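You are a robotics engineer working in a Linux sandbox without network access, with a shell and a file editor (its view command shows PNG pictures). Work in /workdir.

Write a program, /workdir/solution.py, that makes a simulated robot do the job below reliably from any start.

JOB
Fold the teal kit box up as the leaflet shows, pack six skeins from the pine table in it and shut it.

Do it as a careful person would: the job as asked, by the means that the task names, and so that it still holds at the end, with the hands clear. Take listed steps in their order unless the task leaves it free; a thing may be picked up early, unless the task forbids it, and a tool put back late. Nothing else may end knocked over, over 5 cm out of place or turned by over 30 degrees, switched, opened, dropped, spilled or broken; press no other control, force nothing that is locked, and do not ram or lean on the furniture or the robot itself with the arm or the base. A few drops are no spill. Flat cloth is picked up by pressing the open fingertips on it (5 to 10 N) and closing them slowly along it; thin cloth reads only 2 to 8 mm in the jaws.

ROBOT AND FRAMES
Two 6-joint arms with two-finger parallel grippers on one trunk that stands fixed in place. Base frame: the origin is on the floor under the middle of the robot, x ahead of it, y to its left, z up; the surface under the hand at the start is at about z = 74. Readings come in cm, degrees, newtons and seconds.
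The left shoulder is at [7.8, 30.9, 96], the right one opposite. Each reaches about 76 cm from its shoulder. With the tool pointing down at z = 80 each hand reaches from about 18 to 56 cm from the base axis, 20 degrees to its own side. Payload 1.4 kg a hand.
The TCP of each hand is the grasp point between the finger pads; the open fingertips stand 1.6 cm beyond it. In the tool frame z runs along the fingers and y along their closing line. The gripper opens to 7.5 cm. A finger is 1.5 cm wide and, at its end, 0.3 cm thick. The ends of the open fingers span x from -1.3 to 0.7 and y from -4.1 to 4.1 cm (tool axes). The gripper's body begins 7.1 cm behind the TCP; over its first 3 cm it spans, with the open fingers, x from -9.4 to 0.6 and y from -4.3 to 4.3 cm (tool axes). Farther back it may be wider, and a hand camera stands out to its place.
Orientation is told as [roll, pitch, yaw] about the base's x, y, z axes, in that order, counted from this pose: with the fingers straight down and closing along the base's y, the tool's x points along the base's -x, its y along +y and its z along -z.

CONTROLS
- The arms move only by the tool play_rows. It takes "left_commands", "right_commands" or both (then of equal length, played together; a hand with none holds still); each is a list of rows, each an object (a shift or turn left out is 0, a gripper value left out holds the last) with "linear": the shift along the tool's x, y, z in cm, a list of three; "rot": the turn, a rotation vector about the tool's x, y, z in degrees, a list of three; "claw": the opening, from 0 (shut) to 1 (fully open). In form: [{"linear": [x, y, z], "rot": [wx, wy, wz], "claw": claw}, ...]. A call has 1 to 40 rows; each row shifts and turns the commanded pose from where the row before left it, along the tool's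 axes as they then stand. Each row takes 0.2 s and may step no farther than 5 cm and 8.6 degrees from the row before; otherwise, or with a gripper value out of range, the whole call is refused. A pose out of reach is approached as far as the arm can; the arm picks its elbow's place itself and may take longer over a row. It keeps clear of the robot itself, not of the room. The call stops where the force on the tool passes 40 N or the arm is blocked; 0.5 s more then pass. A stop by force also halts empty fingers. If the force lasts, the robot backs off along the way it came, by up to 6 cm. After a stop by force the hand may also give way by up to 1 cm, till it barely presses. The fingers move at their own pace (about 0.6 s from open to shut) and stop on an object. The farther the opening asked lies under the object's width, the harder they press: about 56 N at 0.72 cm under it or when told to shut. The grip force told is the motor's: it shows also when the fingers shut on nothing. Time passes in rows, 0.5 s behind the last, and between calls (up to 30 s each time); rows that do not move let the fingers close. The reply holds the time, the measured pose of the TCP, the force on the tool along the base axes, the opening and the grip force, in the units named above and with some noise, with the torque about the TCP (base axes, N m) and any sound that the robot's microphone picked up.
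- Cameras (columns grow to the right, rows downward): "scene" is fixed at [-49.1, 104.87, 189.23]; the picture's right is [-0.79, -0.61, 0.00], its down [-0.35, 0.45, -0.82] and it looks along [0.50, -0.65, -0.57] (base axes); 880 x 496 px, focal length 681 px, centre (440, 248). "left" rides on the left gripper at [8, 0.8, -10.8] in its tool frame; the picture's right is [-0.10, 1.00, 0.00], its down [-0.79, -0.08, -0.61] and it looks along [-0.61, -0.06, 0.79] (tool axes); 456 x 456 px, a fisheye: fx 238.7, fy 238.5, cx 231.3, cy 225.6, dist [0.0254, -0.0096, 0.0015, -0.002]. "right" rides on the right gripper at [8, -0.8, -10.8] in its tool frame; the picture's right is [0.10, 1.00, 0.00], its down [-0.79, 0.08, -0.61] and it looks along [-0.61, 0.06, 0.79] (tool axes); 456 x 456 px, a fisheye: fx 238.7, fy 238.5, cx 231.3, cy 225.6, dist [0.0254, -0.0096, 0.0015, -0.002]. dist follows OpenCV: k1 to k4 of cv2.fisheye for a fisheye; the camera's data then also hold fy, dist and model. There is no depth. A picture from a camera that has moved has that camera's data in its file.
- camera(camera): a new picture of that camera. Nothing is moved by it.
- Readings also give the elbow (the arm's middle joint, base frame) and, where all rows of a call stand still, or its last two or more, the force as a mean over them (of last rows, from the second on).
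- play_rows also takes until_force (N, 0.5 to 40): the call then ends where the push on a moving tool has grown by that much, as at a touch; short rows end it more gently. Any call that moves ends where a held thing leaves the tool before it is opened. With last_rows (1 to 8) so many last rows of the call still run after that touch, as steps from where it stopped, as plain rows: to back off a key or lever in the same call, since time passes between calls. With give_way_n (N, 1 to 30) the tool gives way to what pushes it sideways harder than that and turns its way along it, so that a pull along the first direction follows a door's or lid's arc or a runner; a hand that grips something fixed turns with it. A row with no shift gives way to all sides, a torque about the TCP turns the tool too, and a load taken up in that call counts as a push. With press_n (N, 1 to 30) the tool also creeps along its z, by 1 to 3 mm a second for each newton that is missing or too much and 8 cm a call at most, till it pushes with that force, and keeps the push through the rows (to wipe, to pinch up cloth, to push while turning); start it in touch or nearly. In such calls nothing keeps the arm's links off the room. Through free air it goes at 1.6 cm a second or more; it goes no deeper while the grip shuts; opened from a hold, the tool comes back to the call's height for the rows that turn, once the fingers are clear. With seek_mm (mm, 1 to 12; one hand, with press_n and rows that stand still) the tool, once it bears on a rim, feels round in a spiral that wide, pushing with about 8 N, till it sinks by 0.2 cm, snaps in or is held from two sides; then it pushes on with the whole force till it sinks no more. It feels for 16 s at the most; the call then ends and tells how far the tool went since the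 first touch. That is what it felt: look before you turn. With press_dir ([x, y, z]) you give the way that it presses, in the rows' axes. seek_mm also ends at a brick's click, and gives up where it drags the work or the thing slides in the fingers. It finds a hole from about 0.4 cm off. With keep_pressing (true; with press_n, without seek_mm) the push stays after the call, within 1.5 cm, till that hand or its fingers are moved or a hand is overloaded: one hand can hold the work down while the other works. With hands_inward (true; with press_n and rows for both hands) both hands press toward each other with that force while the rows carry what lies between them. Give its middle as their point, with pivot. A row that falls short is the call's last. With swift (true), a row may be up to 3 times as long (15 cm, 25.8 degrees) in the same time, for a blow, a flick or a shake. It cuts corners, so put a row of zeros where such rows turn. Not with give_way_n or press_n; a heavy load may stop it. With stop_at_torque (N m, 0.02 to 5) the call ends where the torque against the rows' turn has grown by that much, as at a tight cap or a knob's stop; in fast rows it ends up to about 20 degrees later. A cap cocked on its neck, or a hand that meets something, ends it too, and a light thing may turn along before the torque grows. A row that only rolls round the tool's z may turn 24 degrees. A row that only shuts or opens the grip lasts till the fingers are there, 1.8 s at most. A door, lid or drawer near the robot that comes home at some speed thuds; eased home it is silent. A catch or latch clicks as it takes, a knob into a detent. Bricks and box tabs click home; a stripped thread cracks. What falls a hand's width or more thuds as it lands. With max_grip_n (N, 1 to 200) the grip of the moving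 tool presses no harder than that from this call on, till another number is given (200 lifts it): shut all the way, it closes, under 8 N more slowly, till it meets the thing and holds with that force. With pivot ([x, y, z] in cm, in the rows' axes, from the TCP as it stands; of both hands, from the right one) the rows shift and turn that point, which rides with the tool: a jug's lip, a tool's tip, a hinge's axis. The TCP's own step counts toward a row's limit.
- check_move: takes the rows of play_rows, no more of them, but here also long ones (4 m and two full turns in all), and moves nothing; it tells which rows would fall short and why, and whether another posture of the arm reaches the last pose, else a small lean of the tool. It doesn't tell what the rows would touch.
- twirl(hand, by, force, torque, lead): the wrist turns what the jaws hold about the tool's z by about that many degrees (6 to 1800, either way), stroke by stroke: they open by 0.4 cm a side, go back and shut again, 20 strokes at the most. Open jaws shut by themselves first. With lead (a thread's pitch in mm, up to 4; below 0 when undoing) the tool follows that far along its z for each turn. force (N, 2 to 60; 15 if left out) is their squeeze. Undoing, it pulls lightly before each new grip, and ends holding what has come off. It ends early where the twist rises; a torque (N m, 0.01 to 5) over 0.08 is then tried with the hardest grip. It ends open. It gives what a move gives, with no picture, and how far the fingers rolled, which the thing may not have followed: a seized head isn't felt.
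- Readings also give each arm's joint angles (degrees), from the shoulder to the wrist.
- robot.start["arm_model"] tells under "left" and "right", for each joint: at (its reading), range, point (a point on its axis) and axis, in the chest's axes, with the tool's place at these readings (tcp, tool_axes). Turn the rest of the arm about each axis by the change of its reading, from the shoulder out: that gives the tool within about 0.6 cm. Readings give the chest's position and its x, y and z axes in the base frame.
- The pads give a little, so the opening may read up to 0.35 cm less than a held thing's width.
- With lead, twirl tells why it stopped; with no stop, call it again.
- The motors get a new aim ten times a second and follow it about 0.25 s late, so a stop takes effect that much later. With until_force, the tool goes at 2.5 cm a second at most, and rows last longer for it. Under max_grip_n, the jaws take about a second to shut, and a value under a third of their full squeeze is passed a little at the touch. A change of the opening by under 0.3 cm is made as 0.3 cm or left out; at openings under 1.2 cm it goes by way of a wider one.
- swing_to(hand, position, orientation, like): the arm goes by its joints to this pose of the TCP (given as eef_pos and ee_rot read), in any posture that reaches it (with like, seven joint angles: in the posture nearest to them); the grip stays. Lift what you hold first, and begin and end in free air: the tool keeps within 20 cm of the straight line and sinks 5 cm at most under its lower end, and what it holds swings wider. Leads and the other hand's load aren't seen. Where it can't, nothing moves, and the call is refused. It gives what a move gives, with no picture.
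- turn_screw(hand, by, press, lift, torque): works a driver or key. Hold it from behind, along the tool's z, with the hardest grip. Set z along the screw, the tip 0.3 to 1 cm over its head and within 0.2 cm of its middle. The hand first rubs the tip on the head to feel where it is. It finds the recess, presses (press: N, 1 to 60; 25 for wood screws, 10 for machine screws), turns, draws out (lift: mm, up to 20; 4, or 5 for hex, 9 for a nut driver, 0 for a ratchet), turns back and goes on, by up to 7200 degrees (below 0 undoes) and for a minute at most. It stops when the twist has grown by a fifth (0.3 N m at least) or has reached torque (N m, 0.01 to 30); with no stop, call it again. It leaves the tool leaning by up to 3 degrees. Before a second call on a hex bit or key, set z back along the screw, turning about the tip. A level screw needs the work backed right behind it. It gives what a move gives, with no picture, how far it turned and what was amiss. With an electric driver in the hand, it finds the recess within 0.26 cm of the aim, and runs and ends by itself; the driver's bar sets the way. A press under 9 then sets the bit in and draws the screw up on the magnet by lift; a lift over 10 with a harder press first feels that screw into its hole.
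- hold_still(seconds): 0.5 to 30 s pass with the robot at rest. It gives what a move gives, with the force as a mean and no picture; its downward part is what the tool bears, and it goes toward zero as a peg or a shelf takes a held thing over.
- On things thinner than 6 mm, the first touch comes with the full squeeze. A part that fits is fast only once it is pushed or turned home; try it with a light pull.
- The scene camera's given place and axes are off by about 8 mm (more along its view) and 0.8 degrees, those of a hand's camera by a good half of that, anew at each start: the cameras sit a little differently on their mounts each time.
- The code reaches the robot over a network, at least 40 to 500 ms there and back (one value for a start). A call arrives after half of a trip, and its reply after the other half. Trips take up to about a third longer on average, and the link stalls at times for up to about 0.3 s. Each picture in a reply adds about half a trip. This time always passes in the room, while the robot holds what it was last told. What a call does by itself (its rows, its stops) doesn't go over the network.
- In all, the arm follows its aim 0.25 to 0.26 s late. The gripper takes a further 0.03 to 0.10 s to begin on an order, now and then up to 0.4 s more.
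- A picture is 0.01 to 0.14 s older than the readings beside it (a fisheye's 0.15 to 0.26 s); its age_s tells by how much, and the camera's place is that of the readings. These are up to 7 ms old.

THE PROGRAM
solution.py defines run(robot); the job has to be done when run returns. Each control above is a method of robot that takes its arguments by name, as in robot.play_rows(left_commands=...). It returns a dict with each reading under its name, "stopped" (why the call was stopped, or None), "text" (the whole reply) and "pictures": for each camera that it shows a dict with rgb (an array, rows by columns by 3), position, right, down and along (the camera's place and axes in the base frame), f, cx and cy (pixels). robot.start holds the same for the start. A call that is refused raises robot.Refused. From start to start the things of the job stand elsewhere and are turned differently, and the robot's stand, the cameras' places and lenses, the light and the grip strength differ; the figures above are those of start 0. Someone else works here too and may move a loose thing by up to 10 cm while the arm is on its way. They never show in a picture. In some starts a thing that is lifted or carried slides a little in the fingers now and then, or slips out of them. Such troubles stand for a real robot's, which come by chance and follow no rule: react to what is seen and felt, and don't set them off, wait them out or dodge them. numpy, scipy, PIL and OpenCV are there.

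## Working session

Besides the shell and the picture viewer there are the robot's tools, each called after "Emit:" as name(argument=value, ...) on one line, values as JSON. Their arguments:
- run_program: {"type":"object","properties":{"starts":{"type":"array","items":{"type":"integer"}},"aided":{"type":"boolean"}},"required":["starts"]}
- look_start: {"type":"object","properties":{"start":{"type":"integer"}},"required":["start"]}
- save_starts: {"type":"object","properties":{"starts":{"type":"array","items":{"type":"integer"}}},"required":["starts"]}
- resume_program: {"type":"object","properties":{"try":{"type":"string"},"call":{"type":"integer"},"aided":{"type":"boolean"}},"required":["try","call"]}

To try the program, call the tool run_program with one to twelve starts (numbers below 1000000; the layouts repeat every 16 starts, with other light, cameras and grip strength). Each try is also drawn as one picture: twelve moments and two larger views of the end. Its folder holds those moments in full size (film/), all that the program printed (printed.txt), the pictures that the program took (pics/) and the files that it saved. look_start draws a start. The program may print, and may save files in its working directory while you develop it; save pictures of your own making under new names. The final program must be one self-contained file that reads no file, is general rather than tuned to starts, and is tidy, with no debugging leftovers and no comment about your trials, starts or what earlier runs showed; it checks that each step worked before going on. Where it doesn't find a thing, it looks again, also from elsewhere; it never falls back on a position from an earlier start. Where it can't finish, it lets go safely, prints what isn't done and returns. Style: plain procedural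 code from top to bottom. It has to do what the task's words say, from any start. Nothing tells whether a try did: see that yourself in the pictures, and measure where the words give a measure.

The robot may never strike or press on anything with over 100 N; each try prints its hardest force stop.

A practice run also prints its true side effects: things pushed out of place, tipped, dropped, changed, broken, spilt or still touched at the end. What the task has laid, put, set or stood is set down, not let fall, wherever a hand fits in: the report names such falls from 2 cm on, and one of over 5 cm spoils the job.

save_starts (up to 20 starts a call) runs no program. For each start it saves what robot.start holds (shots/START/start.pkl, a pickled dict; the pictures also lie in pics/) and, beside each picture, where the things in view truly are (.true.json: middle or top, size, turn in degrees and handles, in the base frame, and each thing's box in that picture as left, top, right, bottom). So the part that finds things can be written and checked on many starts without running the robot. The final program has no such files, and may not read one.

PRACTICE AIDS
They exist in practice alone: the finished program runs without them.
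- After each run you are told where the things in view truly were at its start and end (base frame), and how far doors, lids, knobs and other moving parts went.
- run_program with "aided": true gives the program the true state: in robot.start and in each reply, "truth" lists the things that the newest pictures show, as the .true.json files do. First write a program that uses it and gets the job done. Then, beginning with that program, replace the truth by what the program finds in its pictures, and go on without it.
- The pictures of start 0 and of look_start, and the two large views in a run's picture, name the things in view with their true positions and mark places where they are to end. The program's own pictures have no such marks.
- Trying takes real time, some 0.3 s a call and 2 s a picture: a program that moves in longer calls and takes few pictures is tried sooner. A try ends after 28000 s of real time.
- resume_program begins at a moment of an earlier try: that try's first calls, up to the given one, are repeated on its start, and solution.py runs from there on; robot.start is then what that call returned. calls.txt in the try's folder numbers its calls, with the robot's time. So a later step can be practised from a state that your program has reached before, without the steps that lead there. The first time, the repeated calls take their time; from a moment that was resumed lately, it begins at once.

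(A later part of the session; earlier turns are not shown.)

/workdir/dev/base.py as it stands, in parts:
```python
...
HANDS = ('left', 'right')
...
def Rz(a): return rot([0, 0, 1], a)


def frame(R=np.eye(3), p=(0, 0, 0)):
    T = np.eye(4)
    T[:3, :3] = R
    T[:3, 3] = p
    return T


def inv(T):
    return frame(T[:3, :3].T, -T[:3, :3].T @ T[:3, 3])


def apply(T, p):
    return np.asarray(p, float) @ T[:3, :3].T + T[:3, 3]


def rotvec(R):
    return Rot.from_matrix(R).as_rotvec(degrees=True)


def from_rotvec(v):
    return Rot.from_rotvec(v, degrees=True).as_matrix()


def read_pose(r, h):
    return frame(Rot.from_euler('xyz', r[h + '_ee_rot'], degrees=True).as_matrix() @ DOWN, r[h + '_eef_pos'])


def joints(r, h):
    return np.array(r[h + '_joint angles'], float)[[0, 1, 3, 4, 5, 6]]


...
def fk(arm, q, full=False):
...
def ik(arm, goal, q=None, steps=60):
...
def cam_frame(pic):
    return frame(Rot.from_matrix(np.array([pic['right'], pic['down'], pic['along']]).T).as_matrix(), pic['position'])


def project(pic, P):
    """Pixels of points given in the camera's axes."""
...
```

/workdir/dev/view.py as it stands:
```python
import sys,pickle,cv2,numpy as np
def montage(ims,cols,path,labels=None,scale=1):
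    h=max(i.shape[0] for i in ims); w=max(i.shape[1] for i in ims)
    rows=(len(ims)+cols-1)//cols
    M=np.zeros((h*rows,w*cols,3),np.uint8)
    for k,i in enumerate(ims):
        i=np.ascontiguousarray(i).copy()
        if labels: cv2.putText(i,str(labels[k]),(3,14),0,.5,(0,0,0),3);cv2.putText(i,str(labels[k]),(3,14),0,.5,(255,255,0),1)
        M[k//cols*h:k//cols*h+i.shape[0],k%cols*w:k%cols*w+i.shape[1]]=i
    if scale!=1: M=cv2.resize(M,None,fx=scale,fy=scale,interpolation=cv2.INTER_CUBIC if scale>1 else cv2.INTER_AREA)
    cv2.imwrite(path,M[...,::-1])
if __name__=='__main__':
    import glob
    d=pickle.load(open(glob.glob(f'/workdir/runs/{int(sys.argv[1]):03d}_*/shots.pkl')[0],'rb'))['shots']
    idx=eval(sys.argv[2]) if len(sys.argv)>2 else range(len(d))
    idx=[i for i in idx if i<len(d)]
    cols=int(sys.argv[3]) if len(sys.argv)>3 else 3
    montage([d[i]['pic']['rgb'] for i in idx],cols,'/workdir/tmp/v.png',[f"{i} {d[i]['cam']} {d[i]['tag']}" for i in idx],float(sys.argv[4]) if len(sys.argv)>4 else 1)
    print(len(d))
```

View /workdir/tmp/v.png

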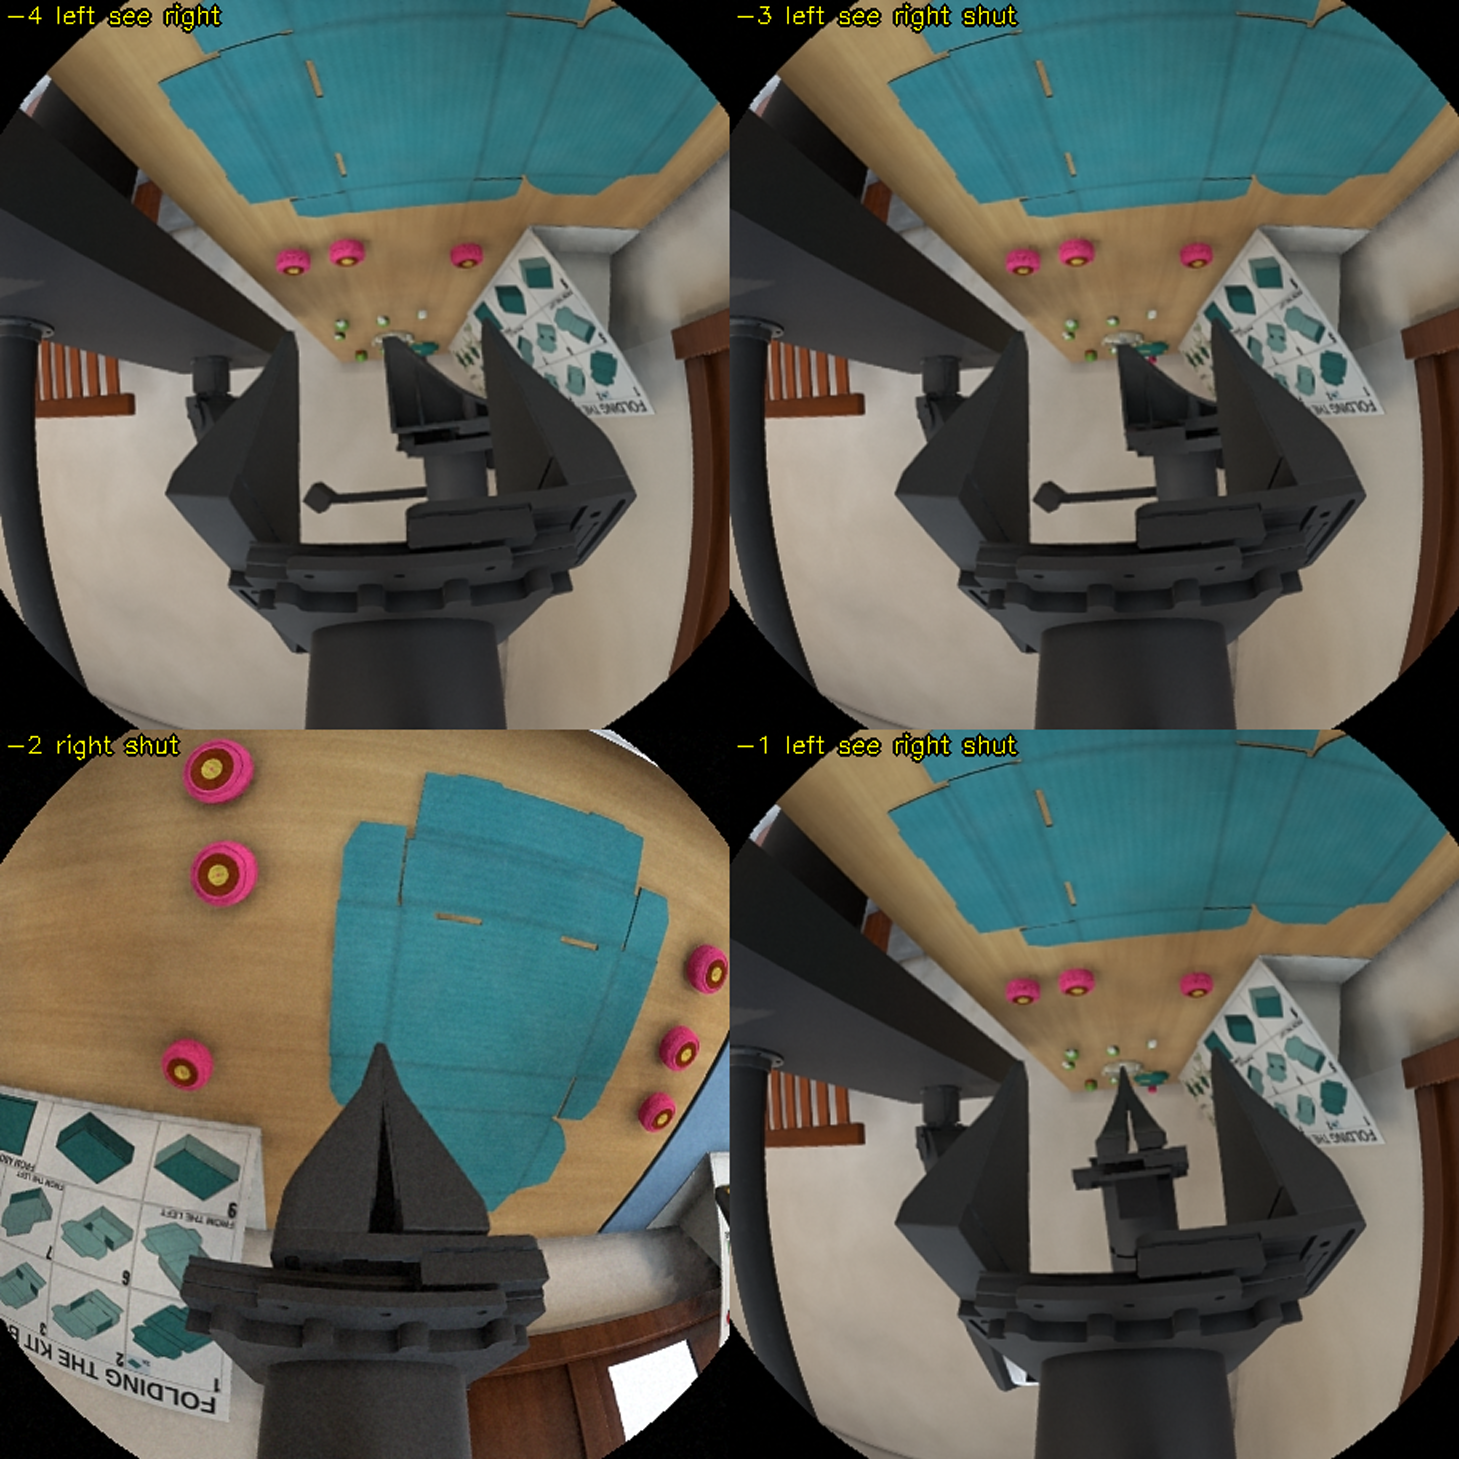

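```bash
cd /workdir/dev; cat > geo.py <<'EOF'
from base import *
import json,glob,collections
L=collections.defaultdict(list)
def add(things):
    b=[t for t in things if t['name']=='teal kit box']
    if not b: return
    b=b[0]
    ax=[t for t in things if t['name'].endswith('left side') or t['name'].endswith('right side')]
    B=frame(Rz(b['yaw']+90),b['centre'])
    for t in things:
        if t['name'].startswith('teal kit box ') and 'pivot' in t:
            L[t['name']].append(np.r_[apply(inv(B),t['centre'])[:2],apply(inv(B),t['pivot'])[:2],apply(inv(B),t.get('handles',[[np.nan]*3])[0])[:2]])
for f in glob.glob('../shots/*/pics/*.true.json'): add(json.load(open(f))['things'])
d=pickle.load(open('../runs/003_start7/shots.pkl','rb'))['shots']
for s in d:
    print(len(s['truth']),end=' ')
    add(s['truth'])
for k,v in sorted(L.items()): print(k,len(v),np.mean(v,0).round(2))
B=frame(Rz(1.75),[38.8,3.0,74.2])
def rect(pic,C,res=30):
    u,v=np.meshgrid(np.arange(32,-20,-1/res),np.arange(17,-17,-1/res),indexing='ij')
    P=apply(inv(C)@B,np.stack([u,v,0*u],-1))
    m=project(pic,P).astype(np.float32)
    return cv2.remap(pic['rgb'],m[...,0],m[...,1],cv2.INTER_CUBIC)
from view import montage
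montage([rect(d[i]['pic'],cam_frame(d[i]['pic']),20) for i in (0,1,6)],3,'../tmp/v.png')
EOF
python3 geo.py
```

```text
16 16 16 16 16 16 16 16 16 16 16 16 16 16 16 16 16 16 16 16 16 16 16 16 16 16 16 16 16 teal kit box back wall 29 [ 9.3  -0.02  6.9  -0.03   nan   nan]
teal kit box front wall 51 [-9.29  0.02 -6.91  0.02   nan   nan]
teal kit box inner wall 42 [-1.461e+01  5.000e-02 -1.230e+01  1.000e-02 -1.611e+01  3.000e-02]
teal kit box left back ear 24 [ 9.26 11.99  6.6  12.07 11.25 11.03]
teal kit box left front ear 37 [ -9.45  12.02  -6.53  12.09 -11.74  11.09]
teal kit box left lid wing 7 [18.41 10.86 18.15  9.09 19.47 12.19]
teal kit box left side 44 [ 0.08 12.02  0.03  9.67   nan   nan]
teal kit box lid 6 [18.01 -0.13 11.6  -0.11   nan   nan]
teal kit box lid flap 4 [26.31 -0.12 24.41 -0.15 27.51 -0.16]
teal kit box right back ear 39 [  9.2  -12.02   6.51 -12.12  11.2  -11.59]
teal kit box right front ear 42 [ -9.5  -12.01  -6.58 -12.09 -11.78 -11.55]
teal kit box right lid wing 10 [ 18.21 -11.05  17.98  -9.32  19.34 -12.37]
teal kit box right side 49 [ -0.02 -12.02  -0.03  -9.62    nan    nan]
teal kit box wall top 48 [-11.98   0.07 -11.6    0.05    nan    nan]
```

View /workdir/tmp/v.png

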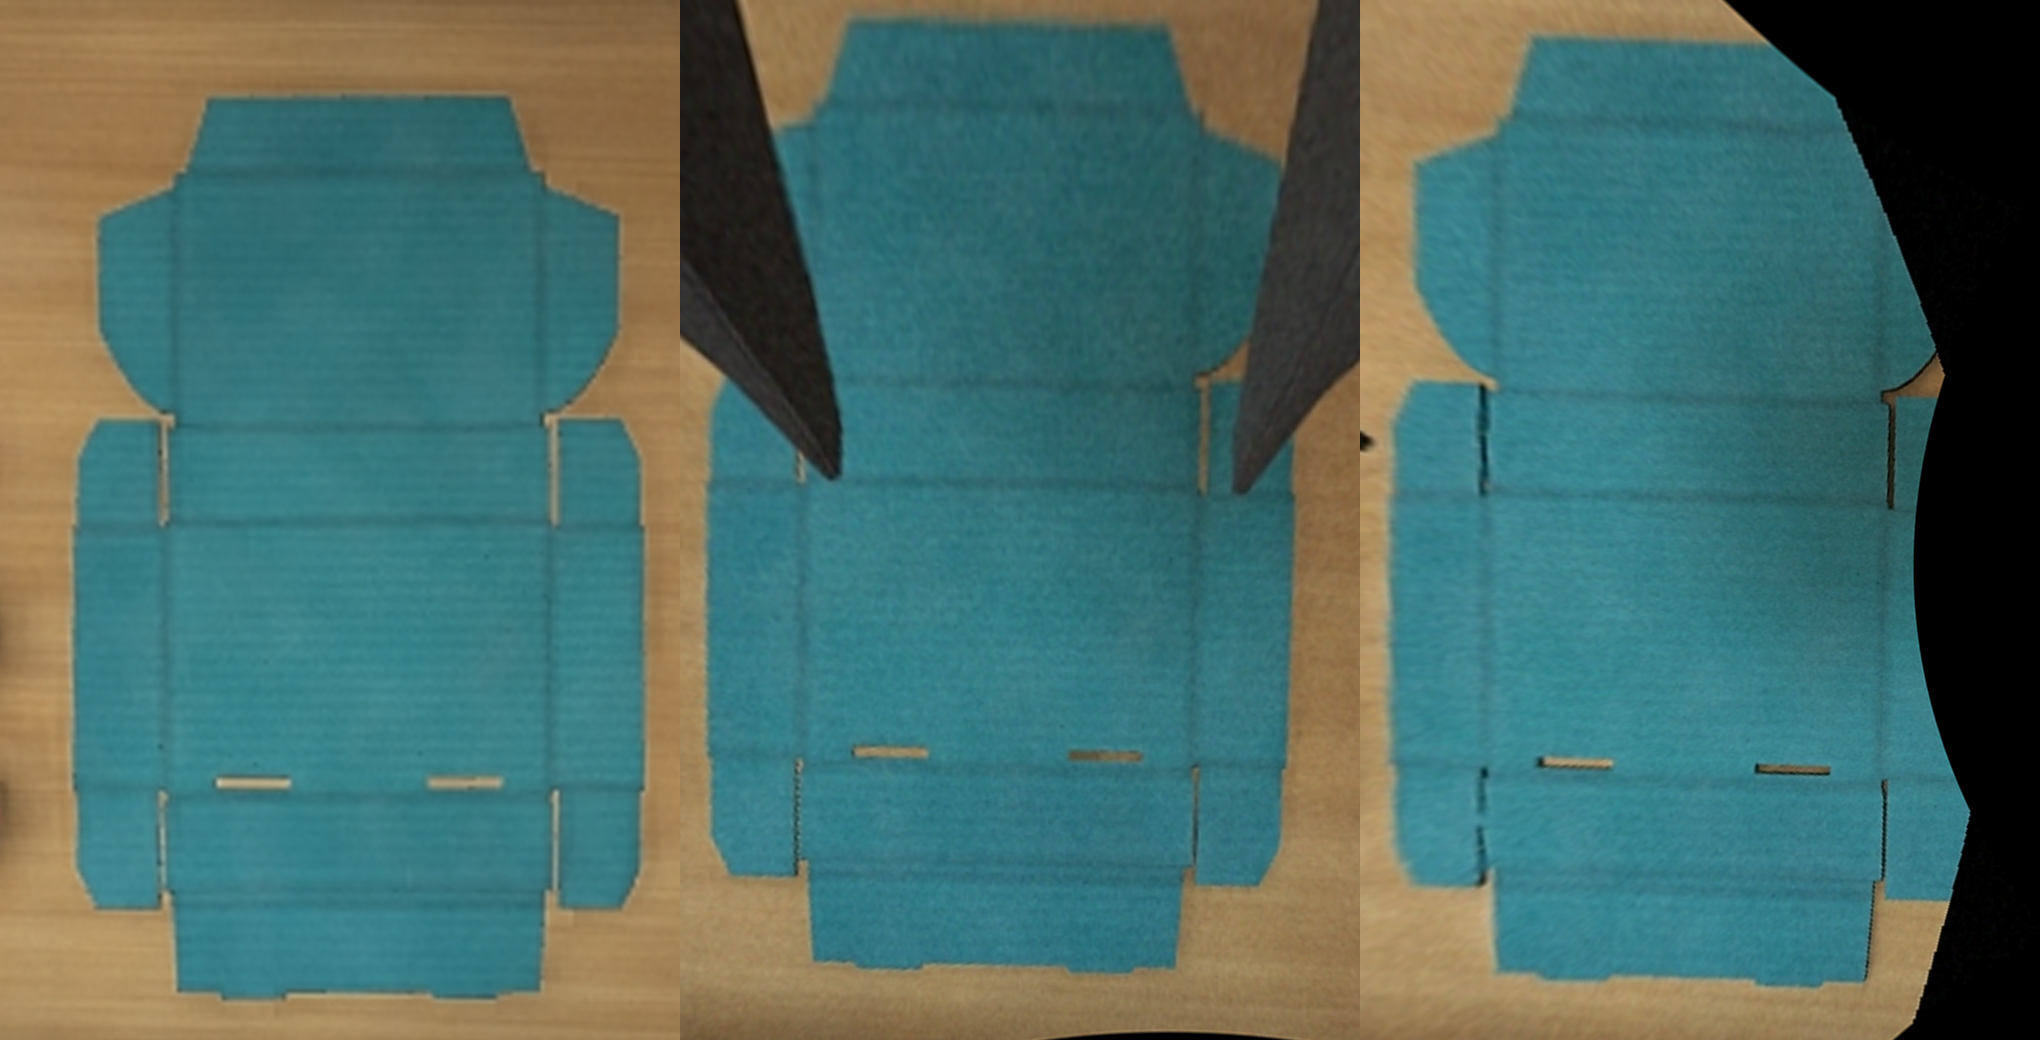

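```bash
cd /workdir/dev; cat > model.py <<'EOF'


# ---------------------------------------------------------------- the card
# Box axes: origin on the table under the middle of the floor panel, x toward the lid, y to the left.
CARD = 0.25


def mirrored(half):
    return half + [(x, -y) for x, y in half[::-1]]


def panel_table():
    """name -> (parent, point on the crease, way from the crease into the panel, outline)."""
    P = {'floor': (None, None, None, mirrored([(-6.9, 9.65), (6.9, 9.65)])),
         'front': ('floor', (-6.9, 0), (-1, 0), mirrored([(-11.6, 9.65), (-6.9, 9.65)])),
         'rim': ('front', (-11.6, 0), (-1, 0), mirrored([(-12.3, 9.35), (-11.6, 9.35)])),
         'inner': ('rim', (-12.3, 0), (-1, 0), mirrored([(-16.75, 3.65), (-17.0, 3.8), (-17.0, 6.8), (-16.75, 6.95), (-16.75, 9.2), (-12.3, 9.35)])),
         'back': ('floor', (6.9, 0), (1, 0), mirrored([(6.9, 9.65), (11.6, 9.65)])),
         'lid': ('back', (11.6, 0), (1, 0), mirrored([(11.6, 9.3), (24.4, 9.3)])),
         'flap': ('lid', (24.4, 0), (1, 0), mirrored([(24.4, 8.7), (28.2, 7.6)]))}
    for s, n in ((1, 'L'), (-1, 'R')):
        def side(points):
            return [(x, s * y) for x, y in points][::s]
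        P['side' + n] = ('floor', (0, 9.65 * s), (0, s), side([(-6.55, 14.35), (6.55, 14.35), (6.55, 9.65), (-6.55, 9.65)]))
        P['fear' + n] = ('side' + n, (-6.55, 0), (-1, 0), side([(-12.4, 13.2), (-10.8, 14.2), (-6.55, 14.2), (-6.55, 9.95), (-12.4, 9.95)]))
        P['bear' + n] = ('side' + n, (6.55, 0), (1, 0), side([(6.55, 14.2), (10.3, 14.2), (11.9, 13.2), (11.9, 9.95), (6.55, 9.95)]))
        P['wing' + n] = ('lid', (0, 9.3 * s), (0, s), side([(12.3, 9.3), (12.3, 9.8), (13.6, 11.4), (16.4, 13.1), (22.3, 13.1), (23.8, 9.7), (23.8, 9.3)]))
    return P


PANELS = panel_table()
CREASES = [n for n in PANELS if n != 'floor']
SLOTS = [[(-6.6, 3.45), (-6.05, 3.45), (-6.05, 7.15), (-6.6, 7.15)], [(-6.6, -7.15), (-6.05, -7.15), (-6.05, -3.45), (-6.6, -3.45)]]


def panel_frames(angles):
    """name -> the transform that takes the flat blank's points to where that panel has them now."""
    F = {'floor': np.eye(4)}
    for n in CREASES:
        parent, at, way, _ = PANELS[n]
        R = cv2.Rodrigues(np.array([way[1], -way[0], 0.]) * np.radians(angles.get(n, 0.)))[0]
        c = np.array([at[0], at[1], CARD / 2])
        F[n] = F[parent] @ frame(R, c - R @ c)
    return F
EOF
cat > fitflat.py <<'EOF'
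exec(open('base.py').read()+open('model.py').read())
from scipy.optimize import least_squares
from scipy.ndimage import map_coordinates
from view import montage
def tealness(rgb):
    x=cv2.GaussianBlur(rgb.astype(np.float32),(0,0),.7)
    return ((x[...,1]+x[...,2])/2-x[...,0])/(x.sum(-1)/3+12)
def inside(poly,p): return cv2.pointPolygonTest(np.float32(poly),(float(p[0]),float(p[1])),False)>=0
def flat_samples():
    out=[]
    polys=[v[3] for v in PANELS.values()]
    for poly in polys:
        for a,b in zip(poly,poly[1:]+poly[:1]):
            a,b=np.array(a),np.array(b);L=np.linalg.norm(b-a)
            if L<.9: continue
            t=(b-a)/L;n=np.array([-t[1],t[0]])
            if inside(poly,(a+b)/2+n*.05): n=-n
            for s in np.arange(.35,L-.3,.5):
                p=a+t*s
                if any(inside(q,p+n*d) for q in polys for d in (.1,.4,.8)): continue
                out.append(np.r_[p,n])
    return np.array(out)
E=flat_samples()
def fit(pic,C):
    """C: camera in box axes."""
    tn=tealness(pic['rgb']); dark=pic['rgb'].astype(float).mean(-1)
    for span in (40,25,15,8,5,3,3):
        N=np.c_[E[:,2:],0*E[:,0]]; P=np.c_[E[:,:2],0*E[:,0]]
        P[:,2]=np.where(((C[:3,3]-P)*N).sum(1)>0,0,CARD)
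        Tn=np.c_[-E[:,3],E[:,2],0*E[:,0]]
        uv=project(pic,apply(inv(C),P)); t=project(pic,apply(inv(C),P+.01*Tn))-uv; n=np.c_[t[:,1],-t[:,0]];n/=np.linalg.norm(n,axis=1)[:,None]
        n*=np.sign(((project(pic,apply(inv(C),P+.01*N))-uv)*n).sum(1))[:,None]
        s=np.arange(-span-3,span+3.1,.5)
        X=uv[:,None]+n[:,None]*s[None,:,None]
        v=map_coordinates(tn,[X[...,1],X[...,0]],order=1,cval=np.nan)
        a,b=v[:,:-12],v[:,12:]
        g=v[:,4:-8]-v[:,8:-4]
        g=np.where((a>.3)&(b<-.2),g,0); g=np.nan_to_num(g)
        k=(g/(1+(s[6:-6]/span)**2)).argmax(1); i=np.arange(len(k)); ok=g[i,k]>.15
        mid=(a[i,k]+b[i,k])/2
        w=np.stack([v[i,k+j] for j in range(13)],1)
        off=s[k]+.5*(np.clip((w-b[i,k][:,None])/(a[i,k]-b[i,k]+1e-6)[:,None],0,1).sum(1)-.5)
        tgt=uv+n*off[:,None]
        def res(x):
            D=C@frame(from_rotvec(x[:3]),x[3:])
            return ((project(pic,apply(inv(D),P[ok]))-tgt[ok])*n[ok]).sum(1)
        o=least_squares(res,np.zeros(6),loss='cauchy',f_scale=max(.5,span/5))
        C=C@frame(from_rotvec(o.x[:3]),o.x[3:])
    return C,ok.sum(),np.median(abs(o.fun)),ok,o.fun
def rect(pic,C,res=30):
    u,v=np.meshgrid(np.arange(30,-19,-1/res),np.arange(16,-16,-1/res),indexing='ij')
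    P=apply(inv(C),np.stack([u,v,0*u+CARD/2],-1))
    m=project(pic,P).astype(np.float32)
    return cv2.remap(pic['rgb'],m[...,0],m[...,1],cv2.INTER_CUBIC)
if __name__=='__main__':
    D=pickle.load(open('../runs/003_start7/shots.pkl','rb'));d=D['shots']
    B=frame(Rz(1.75),[38.8,3.0,74.0]);R=[];out=[]
    for i,s in enumerate(d[:25]):
        C0=inv(B)@cam_frame(s['pic'])
        C,n,m,ok,f=fit(s['pic'],C0)
        txt=''
        if s['cam']!='scene':
            T=read_pose(s['r'],s['cam']); M=inv(T)@cam_frame(s['pic'])
            Tt=B@C@inv(M); Dl=inv(T)@Tt
            txt=f"tool err (tool axes) {Dl[:3,3].round(2)} rot {rotvec(Dl[:3,:3]).round(1)} base {(Tt-T)[:3,3].round(2)}"
            out.append((s['cam'],joints(s['r'],s['cam']),T,Tt,ik(D['arm'][s['cam']],s['cmd'][s['cam']],joints(s['r'],s['cam']))[0]))
        print(i,s['cam'],n,round(m,2),txt)
        R.append(rect(s['pic'],C,30))
    pickle.dump(out,open('../tmp/cal.pkl','wb'))
    R=np.array(R[1:],np.float32); ok=(R.max(-1)>90)
    R[~ok]=np.nan
    A=np.nan_to_num(np.nanmedian(R,0)).astype(np.uint8)
    for poly in [v[3] for v in PANELS.values()]+SLOTS:
        cv2.polylines(A,[np.int32([[(16-y)*30*16,(30-x)*30*16] for x,y in poly])],True,(255,0,0),1,cv2.LINE_AA,4)
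    cv2.imwrite('../tmp/v.png',A[...,::-1])
EOF
python3 fitflat.py 2>&1 | grep -v Warn
```

```text
0 scene 262 0.14 
1 right 212 0.16 tool err (tool axes) [-0.54 -1.02  0.24] rot [ 0.1  2.5 -1.2] base [ 0.55 -1.02 -0.26]
2 right 114 0.21 tool err (tool axes) [-0.56 -1.2   0.34] rot [ 0.8  2.8 -1.1] base [ 0.56 -1.2  -0.34]
3 right 169 0.14 tool err (tool axes) [-0.33 -0.91  0.38] rot [-0.7  2.  -1.3] base [ 0.33 -0.91 -0.39]
4 right 213 0.14 tool err (tool axes) [ 0.17 -1.08  0.5 ] rot [-1.3  1.4 -1.1] base [ 0.64 -0.89 -0.51]
5 right 224 0.15 tool err (tool axes) [ 0.6  -0.53  0.74] rot [-2.1 -0.  -1.1] base [ 0.52 -0.61 -0.74]
6 right 178 0.14 tool err (tool axes) [ 0.57 -0.26  0.29] rot [-1.8 -0.3 -0.9] base [ 0.25 -0.36 -0.54]
7 right 181 0.13 tool err (tool axes) [ 0.56 -0.69  0.31] rot [-1.4  1.6 -1.7] base [ 0.27 -0.71 -0.55]
8 right 123 0.13 tool err (tool axes) [ 0.42 -1.05  0.61] rot [-2.1  2.  -2.1] base [ 0.55 -0.9  -0.74]
9 right 112 0.22 tool err (tool axes) [ 0.29 -0.67  0.29] rot [ 0.   2.7 -2.3] base [-0.07 -0.67 -0.4 ]
10 right 205 0.15 tool err (tool axes) [-0.63 -0.64  0.05] rot [-1.2  1.7 -1.3] base [ 0.56 -0.64 -0.3 ]
11 right 93 0.14 tool err (tool axes) [-0.65 -0.68  0.37] rot [ 1.   2.2 -1.2] base [-0.03 -0.95 -0.37]
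12 right 225 0.14 tool err (tool axes) [-0.37 -0.87  0.23] rot [-0.6  2.1 -1.1] base [ 0.36 -0.87 -0.23]
13 left 230 0.14 tool err (tool axes) [ 0.25 -0.37 -0.24] rot [-0.5 -0.1  1.4] base [-0.25 -0.36  0.25]
14 left 150 0.19 tool err (tool axes) [ 0.26 -0.2  -0.09] rot [-0.7 -0.2  1.4] base [-0.26 -0.2   0.1 ]
15 left 164 0.12 tool err (tool axes) [ 0.48 -0.47 -0.31] rot [-0.5 -0.   1.4] base [-0.48 -0.46  0.31]
16 left 197 0.19 tool err (tool axes) [ 0.5  -0.18 -0.17] rot [-0.5  0.5  1.3] base [-0.48  0.23  0.17]
17 left 207 0.21 tool err (tool axes) [ 0.95 -0.23 -0.1 ] rot [0.3 0.6 1.5] base [-0.24  0.95  0.11]
18 left 135 0.15 tool err (tool axes) [ 0.77 -0.64 -0.06] rot [0.1 1.3 1.5] base [-0.64  0.7  -0.32]
19 left 169 0.17 tool err (tool axes) [ 0.89 -0.49 -0.17] rot [-0.5  0.6  1.7] base [-0.95  0.26 -0.31]
20 left 121 0.11 tool err (tool axes) [ 0.81 -0.02 -0.33] rot [1.6 0.8 2.2] base [-0.74  0.41 -0.2 ]
21 left 129 0.15 tool err (tool axes) [ 0.83 -0.52 -0.3 ] rot [-0.2  0.4  2.1] base [-0.86 -0.51 -0.22]
22 left 184 0.17 tool err (tool axes) [ 0.2  -0.52 -0.52] rot [-0.5 -0.1  1.5] base [ 0.02 -0.52  0.55]
23 left 173 0.16 tool err (tool axes) [ 0.29 -0.47 -0.34] rot [-0.2 -0.5  1.6] base [ 0.13 -0.53  0.34]
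24 left 232 0.13 tool err (tool axes) [ 0.37 -0.25 -0.35] rot [-0.2 -0.   1.3] base [-0.36 -0.26  0.35]
```

View /workdir/tmp/v.png

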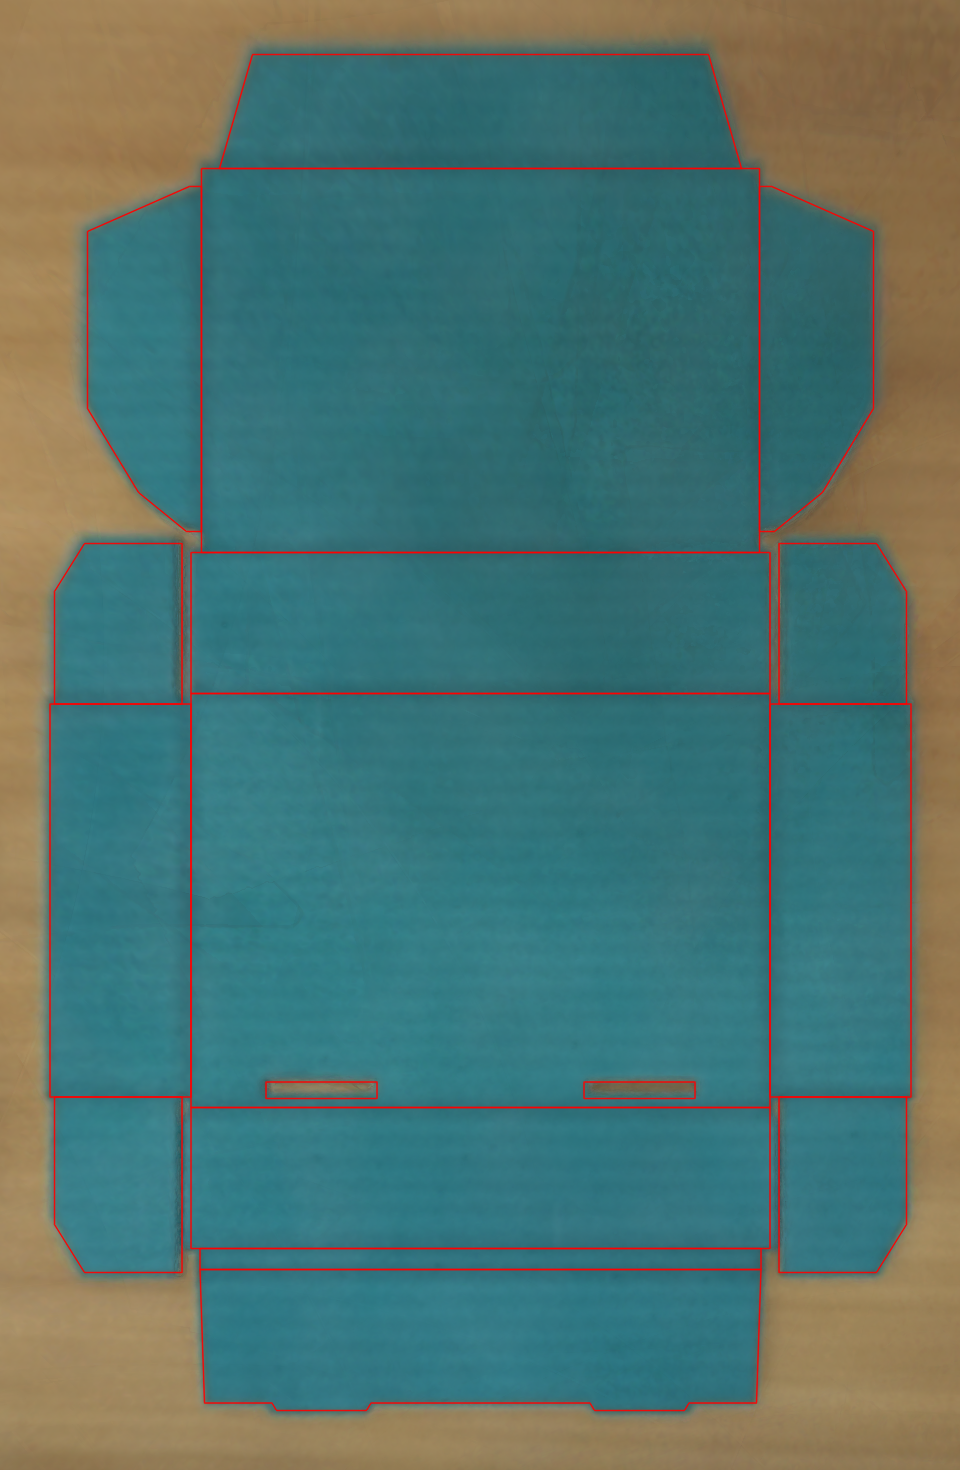

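```bash
cd /workdir/dev; cat > calfit.py <<'EOF'
exec(open('base.py').read())
from scipy.optimize import least_squares
out=pickle.load(open('../tmp/cal.pkl','rb')); arms=pickle.load(open('../runs/003_start7/shots.pkl','rb'))['arm']
def grav(arm,q):
    T,p,a=fk(arm,q,True)
    ms=[(1.4,(p[1]+p[2])/2,1),(1.0,(p[2]+p[3])/2,2),(.45,p[4],3),(.4,p[5],4),(.6,apply(T,[-4.4,0,-10]),5)]
    return np.array([sum(np.cross(c-p[j],[0,0,-9.81*m])@a[j]/100 for m,c,k in ms if k>=j) for j in range(6)])
for h in HANDS:
    D=[o for o in out if o[0]==h]
    G=np.array([grav(arms[h],o[1]) for o in D]); 
    print(h); 
    for o,g in zip(D,G):
        print((ik(arms[h],o[3],o[1])[0]-ik(arms[h],o[2],o[1])[0]).round(2),g.round(2),(o[4]-o[1]).round(1))
    for mode in range(4):
        def res(x):
            r=[]
            for o,g in zip(D,G):
                dq=x[:6]+(x[12:18]*g if mode&1 else 0)+(x[18:24]*np.tanh((o[4]-o[1])/.2) if mode&2 else 0)
                T=o[2]@inv(fk(arms[h],o[1]))@fk(arms[h],o[1]+dq)@frame(from_rotvec(x[6:9]),x[9:12])
                E=inv(T)@o[3]; r.append(np.r_[E[:3,3],rotvec(E[:3,:3])*.25])
            return np.r_[np.concatenate(r),x[:6]*.03,x[6:9]*.2,x[9:12]*.2,x[12:]*.05]
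        o=least_squares(res,np.zeros(24)); r=o.fun[:6*len(D)].reshape(-1,6)
        print(mode,'rms',r.std(0).round(2),o.x.round(2).reshape(-1,6).tolist())
EOF
python3 calfit.py
```

```text
left
[ 0.8   1.   -2.32  1.57  0.39 -0.63] [0.000e+00 1.059e+01 4.950e+00 1.900e-01 1.000e-02 0.000e+00] [-0.   1.7 -2.5  1.5  0.7 -0. ]
[ 0.84  0.43 -0.96  0.95  0.63 -0.6 ] [0.   9.2  4.7  0.15 0.01 0.  ] [ 0.  -1.2  0.7 -0.2  0.7  0.1]
[ 1.13 -0.28 -0.26  0.77  0.47 -0.3 ] [ 0.   10.28  4.81  0.19  0.    0.  ] [ 0.1  1.1 -1.   0.6  0.3 -0.2]
[ 0.46 -1.2   1.96 -0.24  0.51 -0.83] [ 0.   11.88  5.01  0.19  0.   -0.  ] [-0.1  1.1 -0.9  0.3  0.1 -0.4]
[-0.42 -2.26  4.03 -1.09  0.26 -1.88] [ 0.   11.61  4.98  0.15  0.    0.  ] [ 0.1 -1.3  0.7 -0.2  0.1 -0.4]
[ 0.22 -1.32  2.53 -0.33  0.95 -1.61] [ 0.    9.66  5.28  0.65  0.2  -0.  ] [-0.2 -1.   0.6 -0.4 -0.4 -0.1]
[ 0.85 -1.54  2.94 -0.92  0.97 -0.99] [ 0.   10.05  5.68  0.95  0.03 -0.  ] [ 0.   0.5 -0.   0.   0.1  0.2]
[-0.27 -1.54  2.89 -0.57 -1.71 -2.45] [ 0.000e+00  1.199e+01  5.850e+00  1.060e+00 -1.000e-02 -0.000e+00] [-0.2  1.1 -1.2  0.4  0.   0.2]
[ 1.18 -0.45  1.1   0.12  0.61 -0.92] [ 0.   11.27  5.6   0.96 -0.11 -0.  ] [-0.1 -0.7  0.2 -0.1  0.5  0.3]
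[ 0.93  0.4  -2.1   1.61  0.17 -0.66] [ 0.   10.47  4.23 -0.43  0.08  0.  ] [ 0.1  0.8 -0.2  0.4 -0.5 -0.2]
[ 1.    0.58 -1.78  1.21  0.52 -0.56] [0.   7.84 4.54 0.15 0.01 0.  ] [ 0.3 -0.9  0.2 -0.1  0.6  0.6]
[ 0.8  -0.34 -0.32  0.72  0.15 -0.5 ] [0.   8.26 4.99 0.17 0.   0.  ] [ 0.3  0.3 -0.9  0.5  0.1  0. ]
0 rms [0.1  0.17 0.13 0.14 0.06 0.06] [[-0.11, 0.66, -0.09, 0.0, 0.6, -1.6], [0.45, -0.07, 0.09, 0.47, -0.7, -0.66], [0.0, 0.0, 0.0, 0.0, 0.0, 0.0], [0.0, 0.0, 0.0, 0.0, 0.0, 0.0]]
1 rms [0.1  0.17 0.13 0.14 0.04 0.06] [[-0.09, 0.71, -1.48, 0.16, 0.53, -1.58], [0.36, -0.05, 0.09, 0.45, -0.67, -0.47], [-0.0, -0.03, 0.27, 0.16, 0.6, 0.0], [0.0, 0.0, 0.0, 0.0, 0.0, 0.0]]
2 rms [0.1  0.17 0.09 0.14 0.06 0.04] [[-0.09, 0.69, -0.17, -0.1, 0.57, -1.6], [0.43, 0.06, 0.09, 0.54, -0.69, -0.65], [0.0, 0.0, 0.0, -0.0, -0.0, -0.0], [-0.13, 0.07, 0.3, 0.24, 0.14, -0.18]]
3 rms [0.09 0.17 0.09 0.14 0.04 0.04] [[-0.09, 0.41, -1.29, 0.09, 0.44, -1.59], [0.3, 0.08, 0.09, 0.52, -0.65, -0.42], [0.0, 0.0, 0.21, 0.23, 1.48, 0.0], [-0.12, 0.05, 0.28, 0.18, 0.18, -0.17]]
right
[-1.86  2.25 -2.88  2.7  -1.46 -3.1 ] [0.000e+00 1.067e+01 4.950e+00 1.900e-01 1.000e-02 0.000e+00] [ 0.2  1.  -1.7  1.4  0.6  0.4]
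[-2.27  1.79 -1.42  2.22 -1.42 -3.47] [ 0.    9.15  4.7   0.15  0.01 -0.  ] [ 0.5 -0.7  0.3 -0.4  0.6  0.7]
[-1.71  1.55 -1.42  1.33 -1.56 -3.05] [ 0.   10.3   4.83  0.19  0.    0.  ] [ 0.3  1.1 -0.7  0.2  0.3  0.1]
[-1.57  2.16 -2.68  2.02 -1.22 -2.69] [ 0.   11.89  5.02  0.19  0.    0.  ] [ 0.2  1.1 -0.9  0.5  0.3 -0.4]
[-1.37  1.85 -1.72  1.34 -1.42 -2.52] [ 0.   11.58  4.98  0.15  0.    0.  ] [ 0.2 -0.8 -0.1  0.1  0.1 -0.3]
[-1.01  1.47 -1.18  1.47 -1.65 -2.52] [0.   9.65 5.28 0.65 0.2  0.  ] [-0.1 -0.8  0.4 -0.3 -0.3 -0.2]
[-1.18  1.29 -1.32  1.9  -1.71 -2.88] [ 0.   10.02  5.68  0.95  0.04  0.  ] [-0.   0.9 -0.2 -0.1  0.4  0.3]
[-1.65  2.57 -3.78  3.29 -3.05 -3.53] [ 0.000e+00  1.203e+01  5.870e+00  1.070e+00 -1.000e-02  0.000e+00] [-0.2  0.9 -0.5  0.6  0.3  0.3]
[-0.86  1.67 -2.97  3.75 -1.4  -2.41] [ 0.   11.27  5.59  0.96 -0.11  0.  ] [-0.2 -0.7  0.3 -0.5  0.4  0.2]
[-1.57  2.26 -2.51  1.67 -1.16 -2.94] [ 0.   10.48  4.25 -0.43  0.08 -0.  ] [-0.4  1.  -0.1  0.2 -0.3 -0.3]
[-2.1   1.32 -0.52  0.97 -1.62 -3.31] [ 0.    7.84  4.55  0.15  0.   -0.  ] [ 0.1 -0.7  0.5 -0.6  0.2  0.3]
[-1.97  1.52 -1.25  1.36 -1.53 -3.12] [0.   8.26 5.01 0.19 0.   0.  ] [ 0.2  0.5 -0.6  0.5  0.  -0.6]
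0 rms [0.12 0.22 0.14 0.11 0.08 0.06] [[-1.21, 1.06, -0.01, 0.75, -1.37, -2.54], [-0.16, 0.04, -0.05, -0.44, -0.12, -0.23], [0.0, 0.0, 0.0, 0.0, 0.0, 0.0], [0.0, 0.0, 0.0, 0.0, 0.0, 0.0]]
1 rms [0.11 0.22 0.14 0.11 0.07 0.06] [[-1.23, 1.66, -0.1, 1.07, -1.48, -2.58], [-0.12, -0.11, -0.05, -0.44, -0.13, -0.13], [-0.0, -0.05, -0.06, 0.34, 1.56, -0.0], [0.0, 0.0, 0.0, 0.0, 0.0, 0.0]]
2 rms [0.1  0.14 0.13 0.11 0.06 0.03] [[-1.28, 1.05, -0.26, 0.96, -1.45, -2.67], [0.04, 0.05, -0.05, -0.37, -0.13, -0.13], [0.0, -0.0, 0.0, 0.0, 0.0, -0.0], [-0.36, -0.11, -0.17, -0.25, -0.23, -0.09]]
3 rms [0.08 0.14 0.13 0.11 0.06 0.03] [[-1.29, 1.75, -0.08, 1.19, -1.51, -2.69], [0.06, -0.08, -0.05, -0.36, -0.14, -0.07], [-0.0, -0.05, -0.11, 0.39, 0.44, -0.0], [-0.37, -0.09, -0.17, -0.23, -0.22, -0.09]]
```

```bash
cd /workdir/dev; cat > tips.py <<'EOF'
exec(open('base.py').read())
from view import montage
d=pickle.load(open('../runs/003_start7/shots.pkl','rb'))['shots']
cal={'left':([0.45, -0.07, 0.09],[0.47, -0.7, -0.66]),'right':([-0.16, 0.04, -0.05],[-0.44, -0.12, -0.23])}
ims=[]
for i in (3,15,27):
    s=d[i];h=s['cam'];pic=s['pic']
    M0=inv(read_pose(s['r'],h))@cam_frame(pic)
    M=frame(from_rotvec(cal[h][0]),cal[h][1])@M0
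    print(M0.round(4).tolist(),s['r'][h+'_opening'])
    k=6;x0,y0=140,185
    im=np.clip(255*(cv2.resize(pic['rgb'][y0:y0+90,x0:x0+190],None,fx=k,fy=k,interpolation=cv2.INTER_CUBIC)/255.)**.6,0,255).astype(np.uint8)
    w=s['r'][h+'_opening']/2
    for MM,c in ((M0,(255,0,0)),(M,(0,255,0))):
        for sg in (-1,1):
            P=np.array([[.7,sg*w,-3],[.7,sg*w,1.6],[.7,sg*(w+.3),1.6],[-.6,sg*(w+.3),1.6],[-.6,sg*w,1.6],[.7,sg*w,1.6]])
            uv=(project(pic,apply(inv(MM),P))-[x0,y0]+.5)*k
            cv2.polylines(im,[np.int32(uv)],False,c,1)
    ims.append(im)
montage(ims,1,'../tmp/v.png')
EOF
python3 tips.py
```

```text
[[0.0984, -0.7875, -0.6084, 7.9432], [0.9952, 0.0779, 0.06, -0.7149], [0.0002, -0.6113, 0.7914, -10.8078], [0.0, 0.0, 0.0, 1.0]] 7.51
[[-0.0955, -0.7871, -0.6094, 7.9309], [0.9954, -0.076, -0.0579, 0.7452], [-0.0007, -0.6121, 0.7908, -10.7601], [0.0, 0.0, 0.0, 1.0]] 7.51
[[0.0993, -0.7872, -0.6087, 7.9493], [0.9951, 0.0782, 0.0612, -0.7715], [-0.0006, -0.6117, 0.7911, -10.7899], [0.0, 0.0, 0.0, 1.0]] 0.0
```

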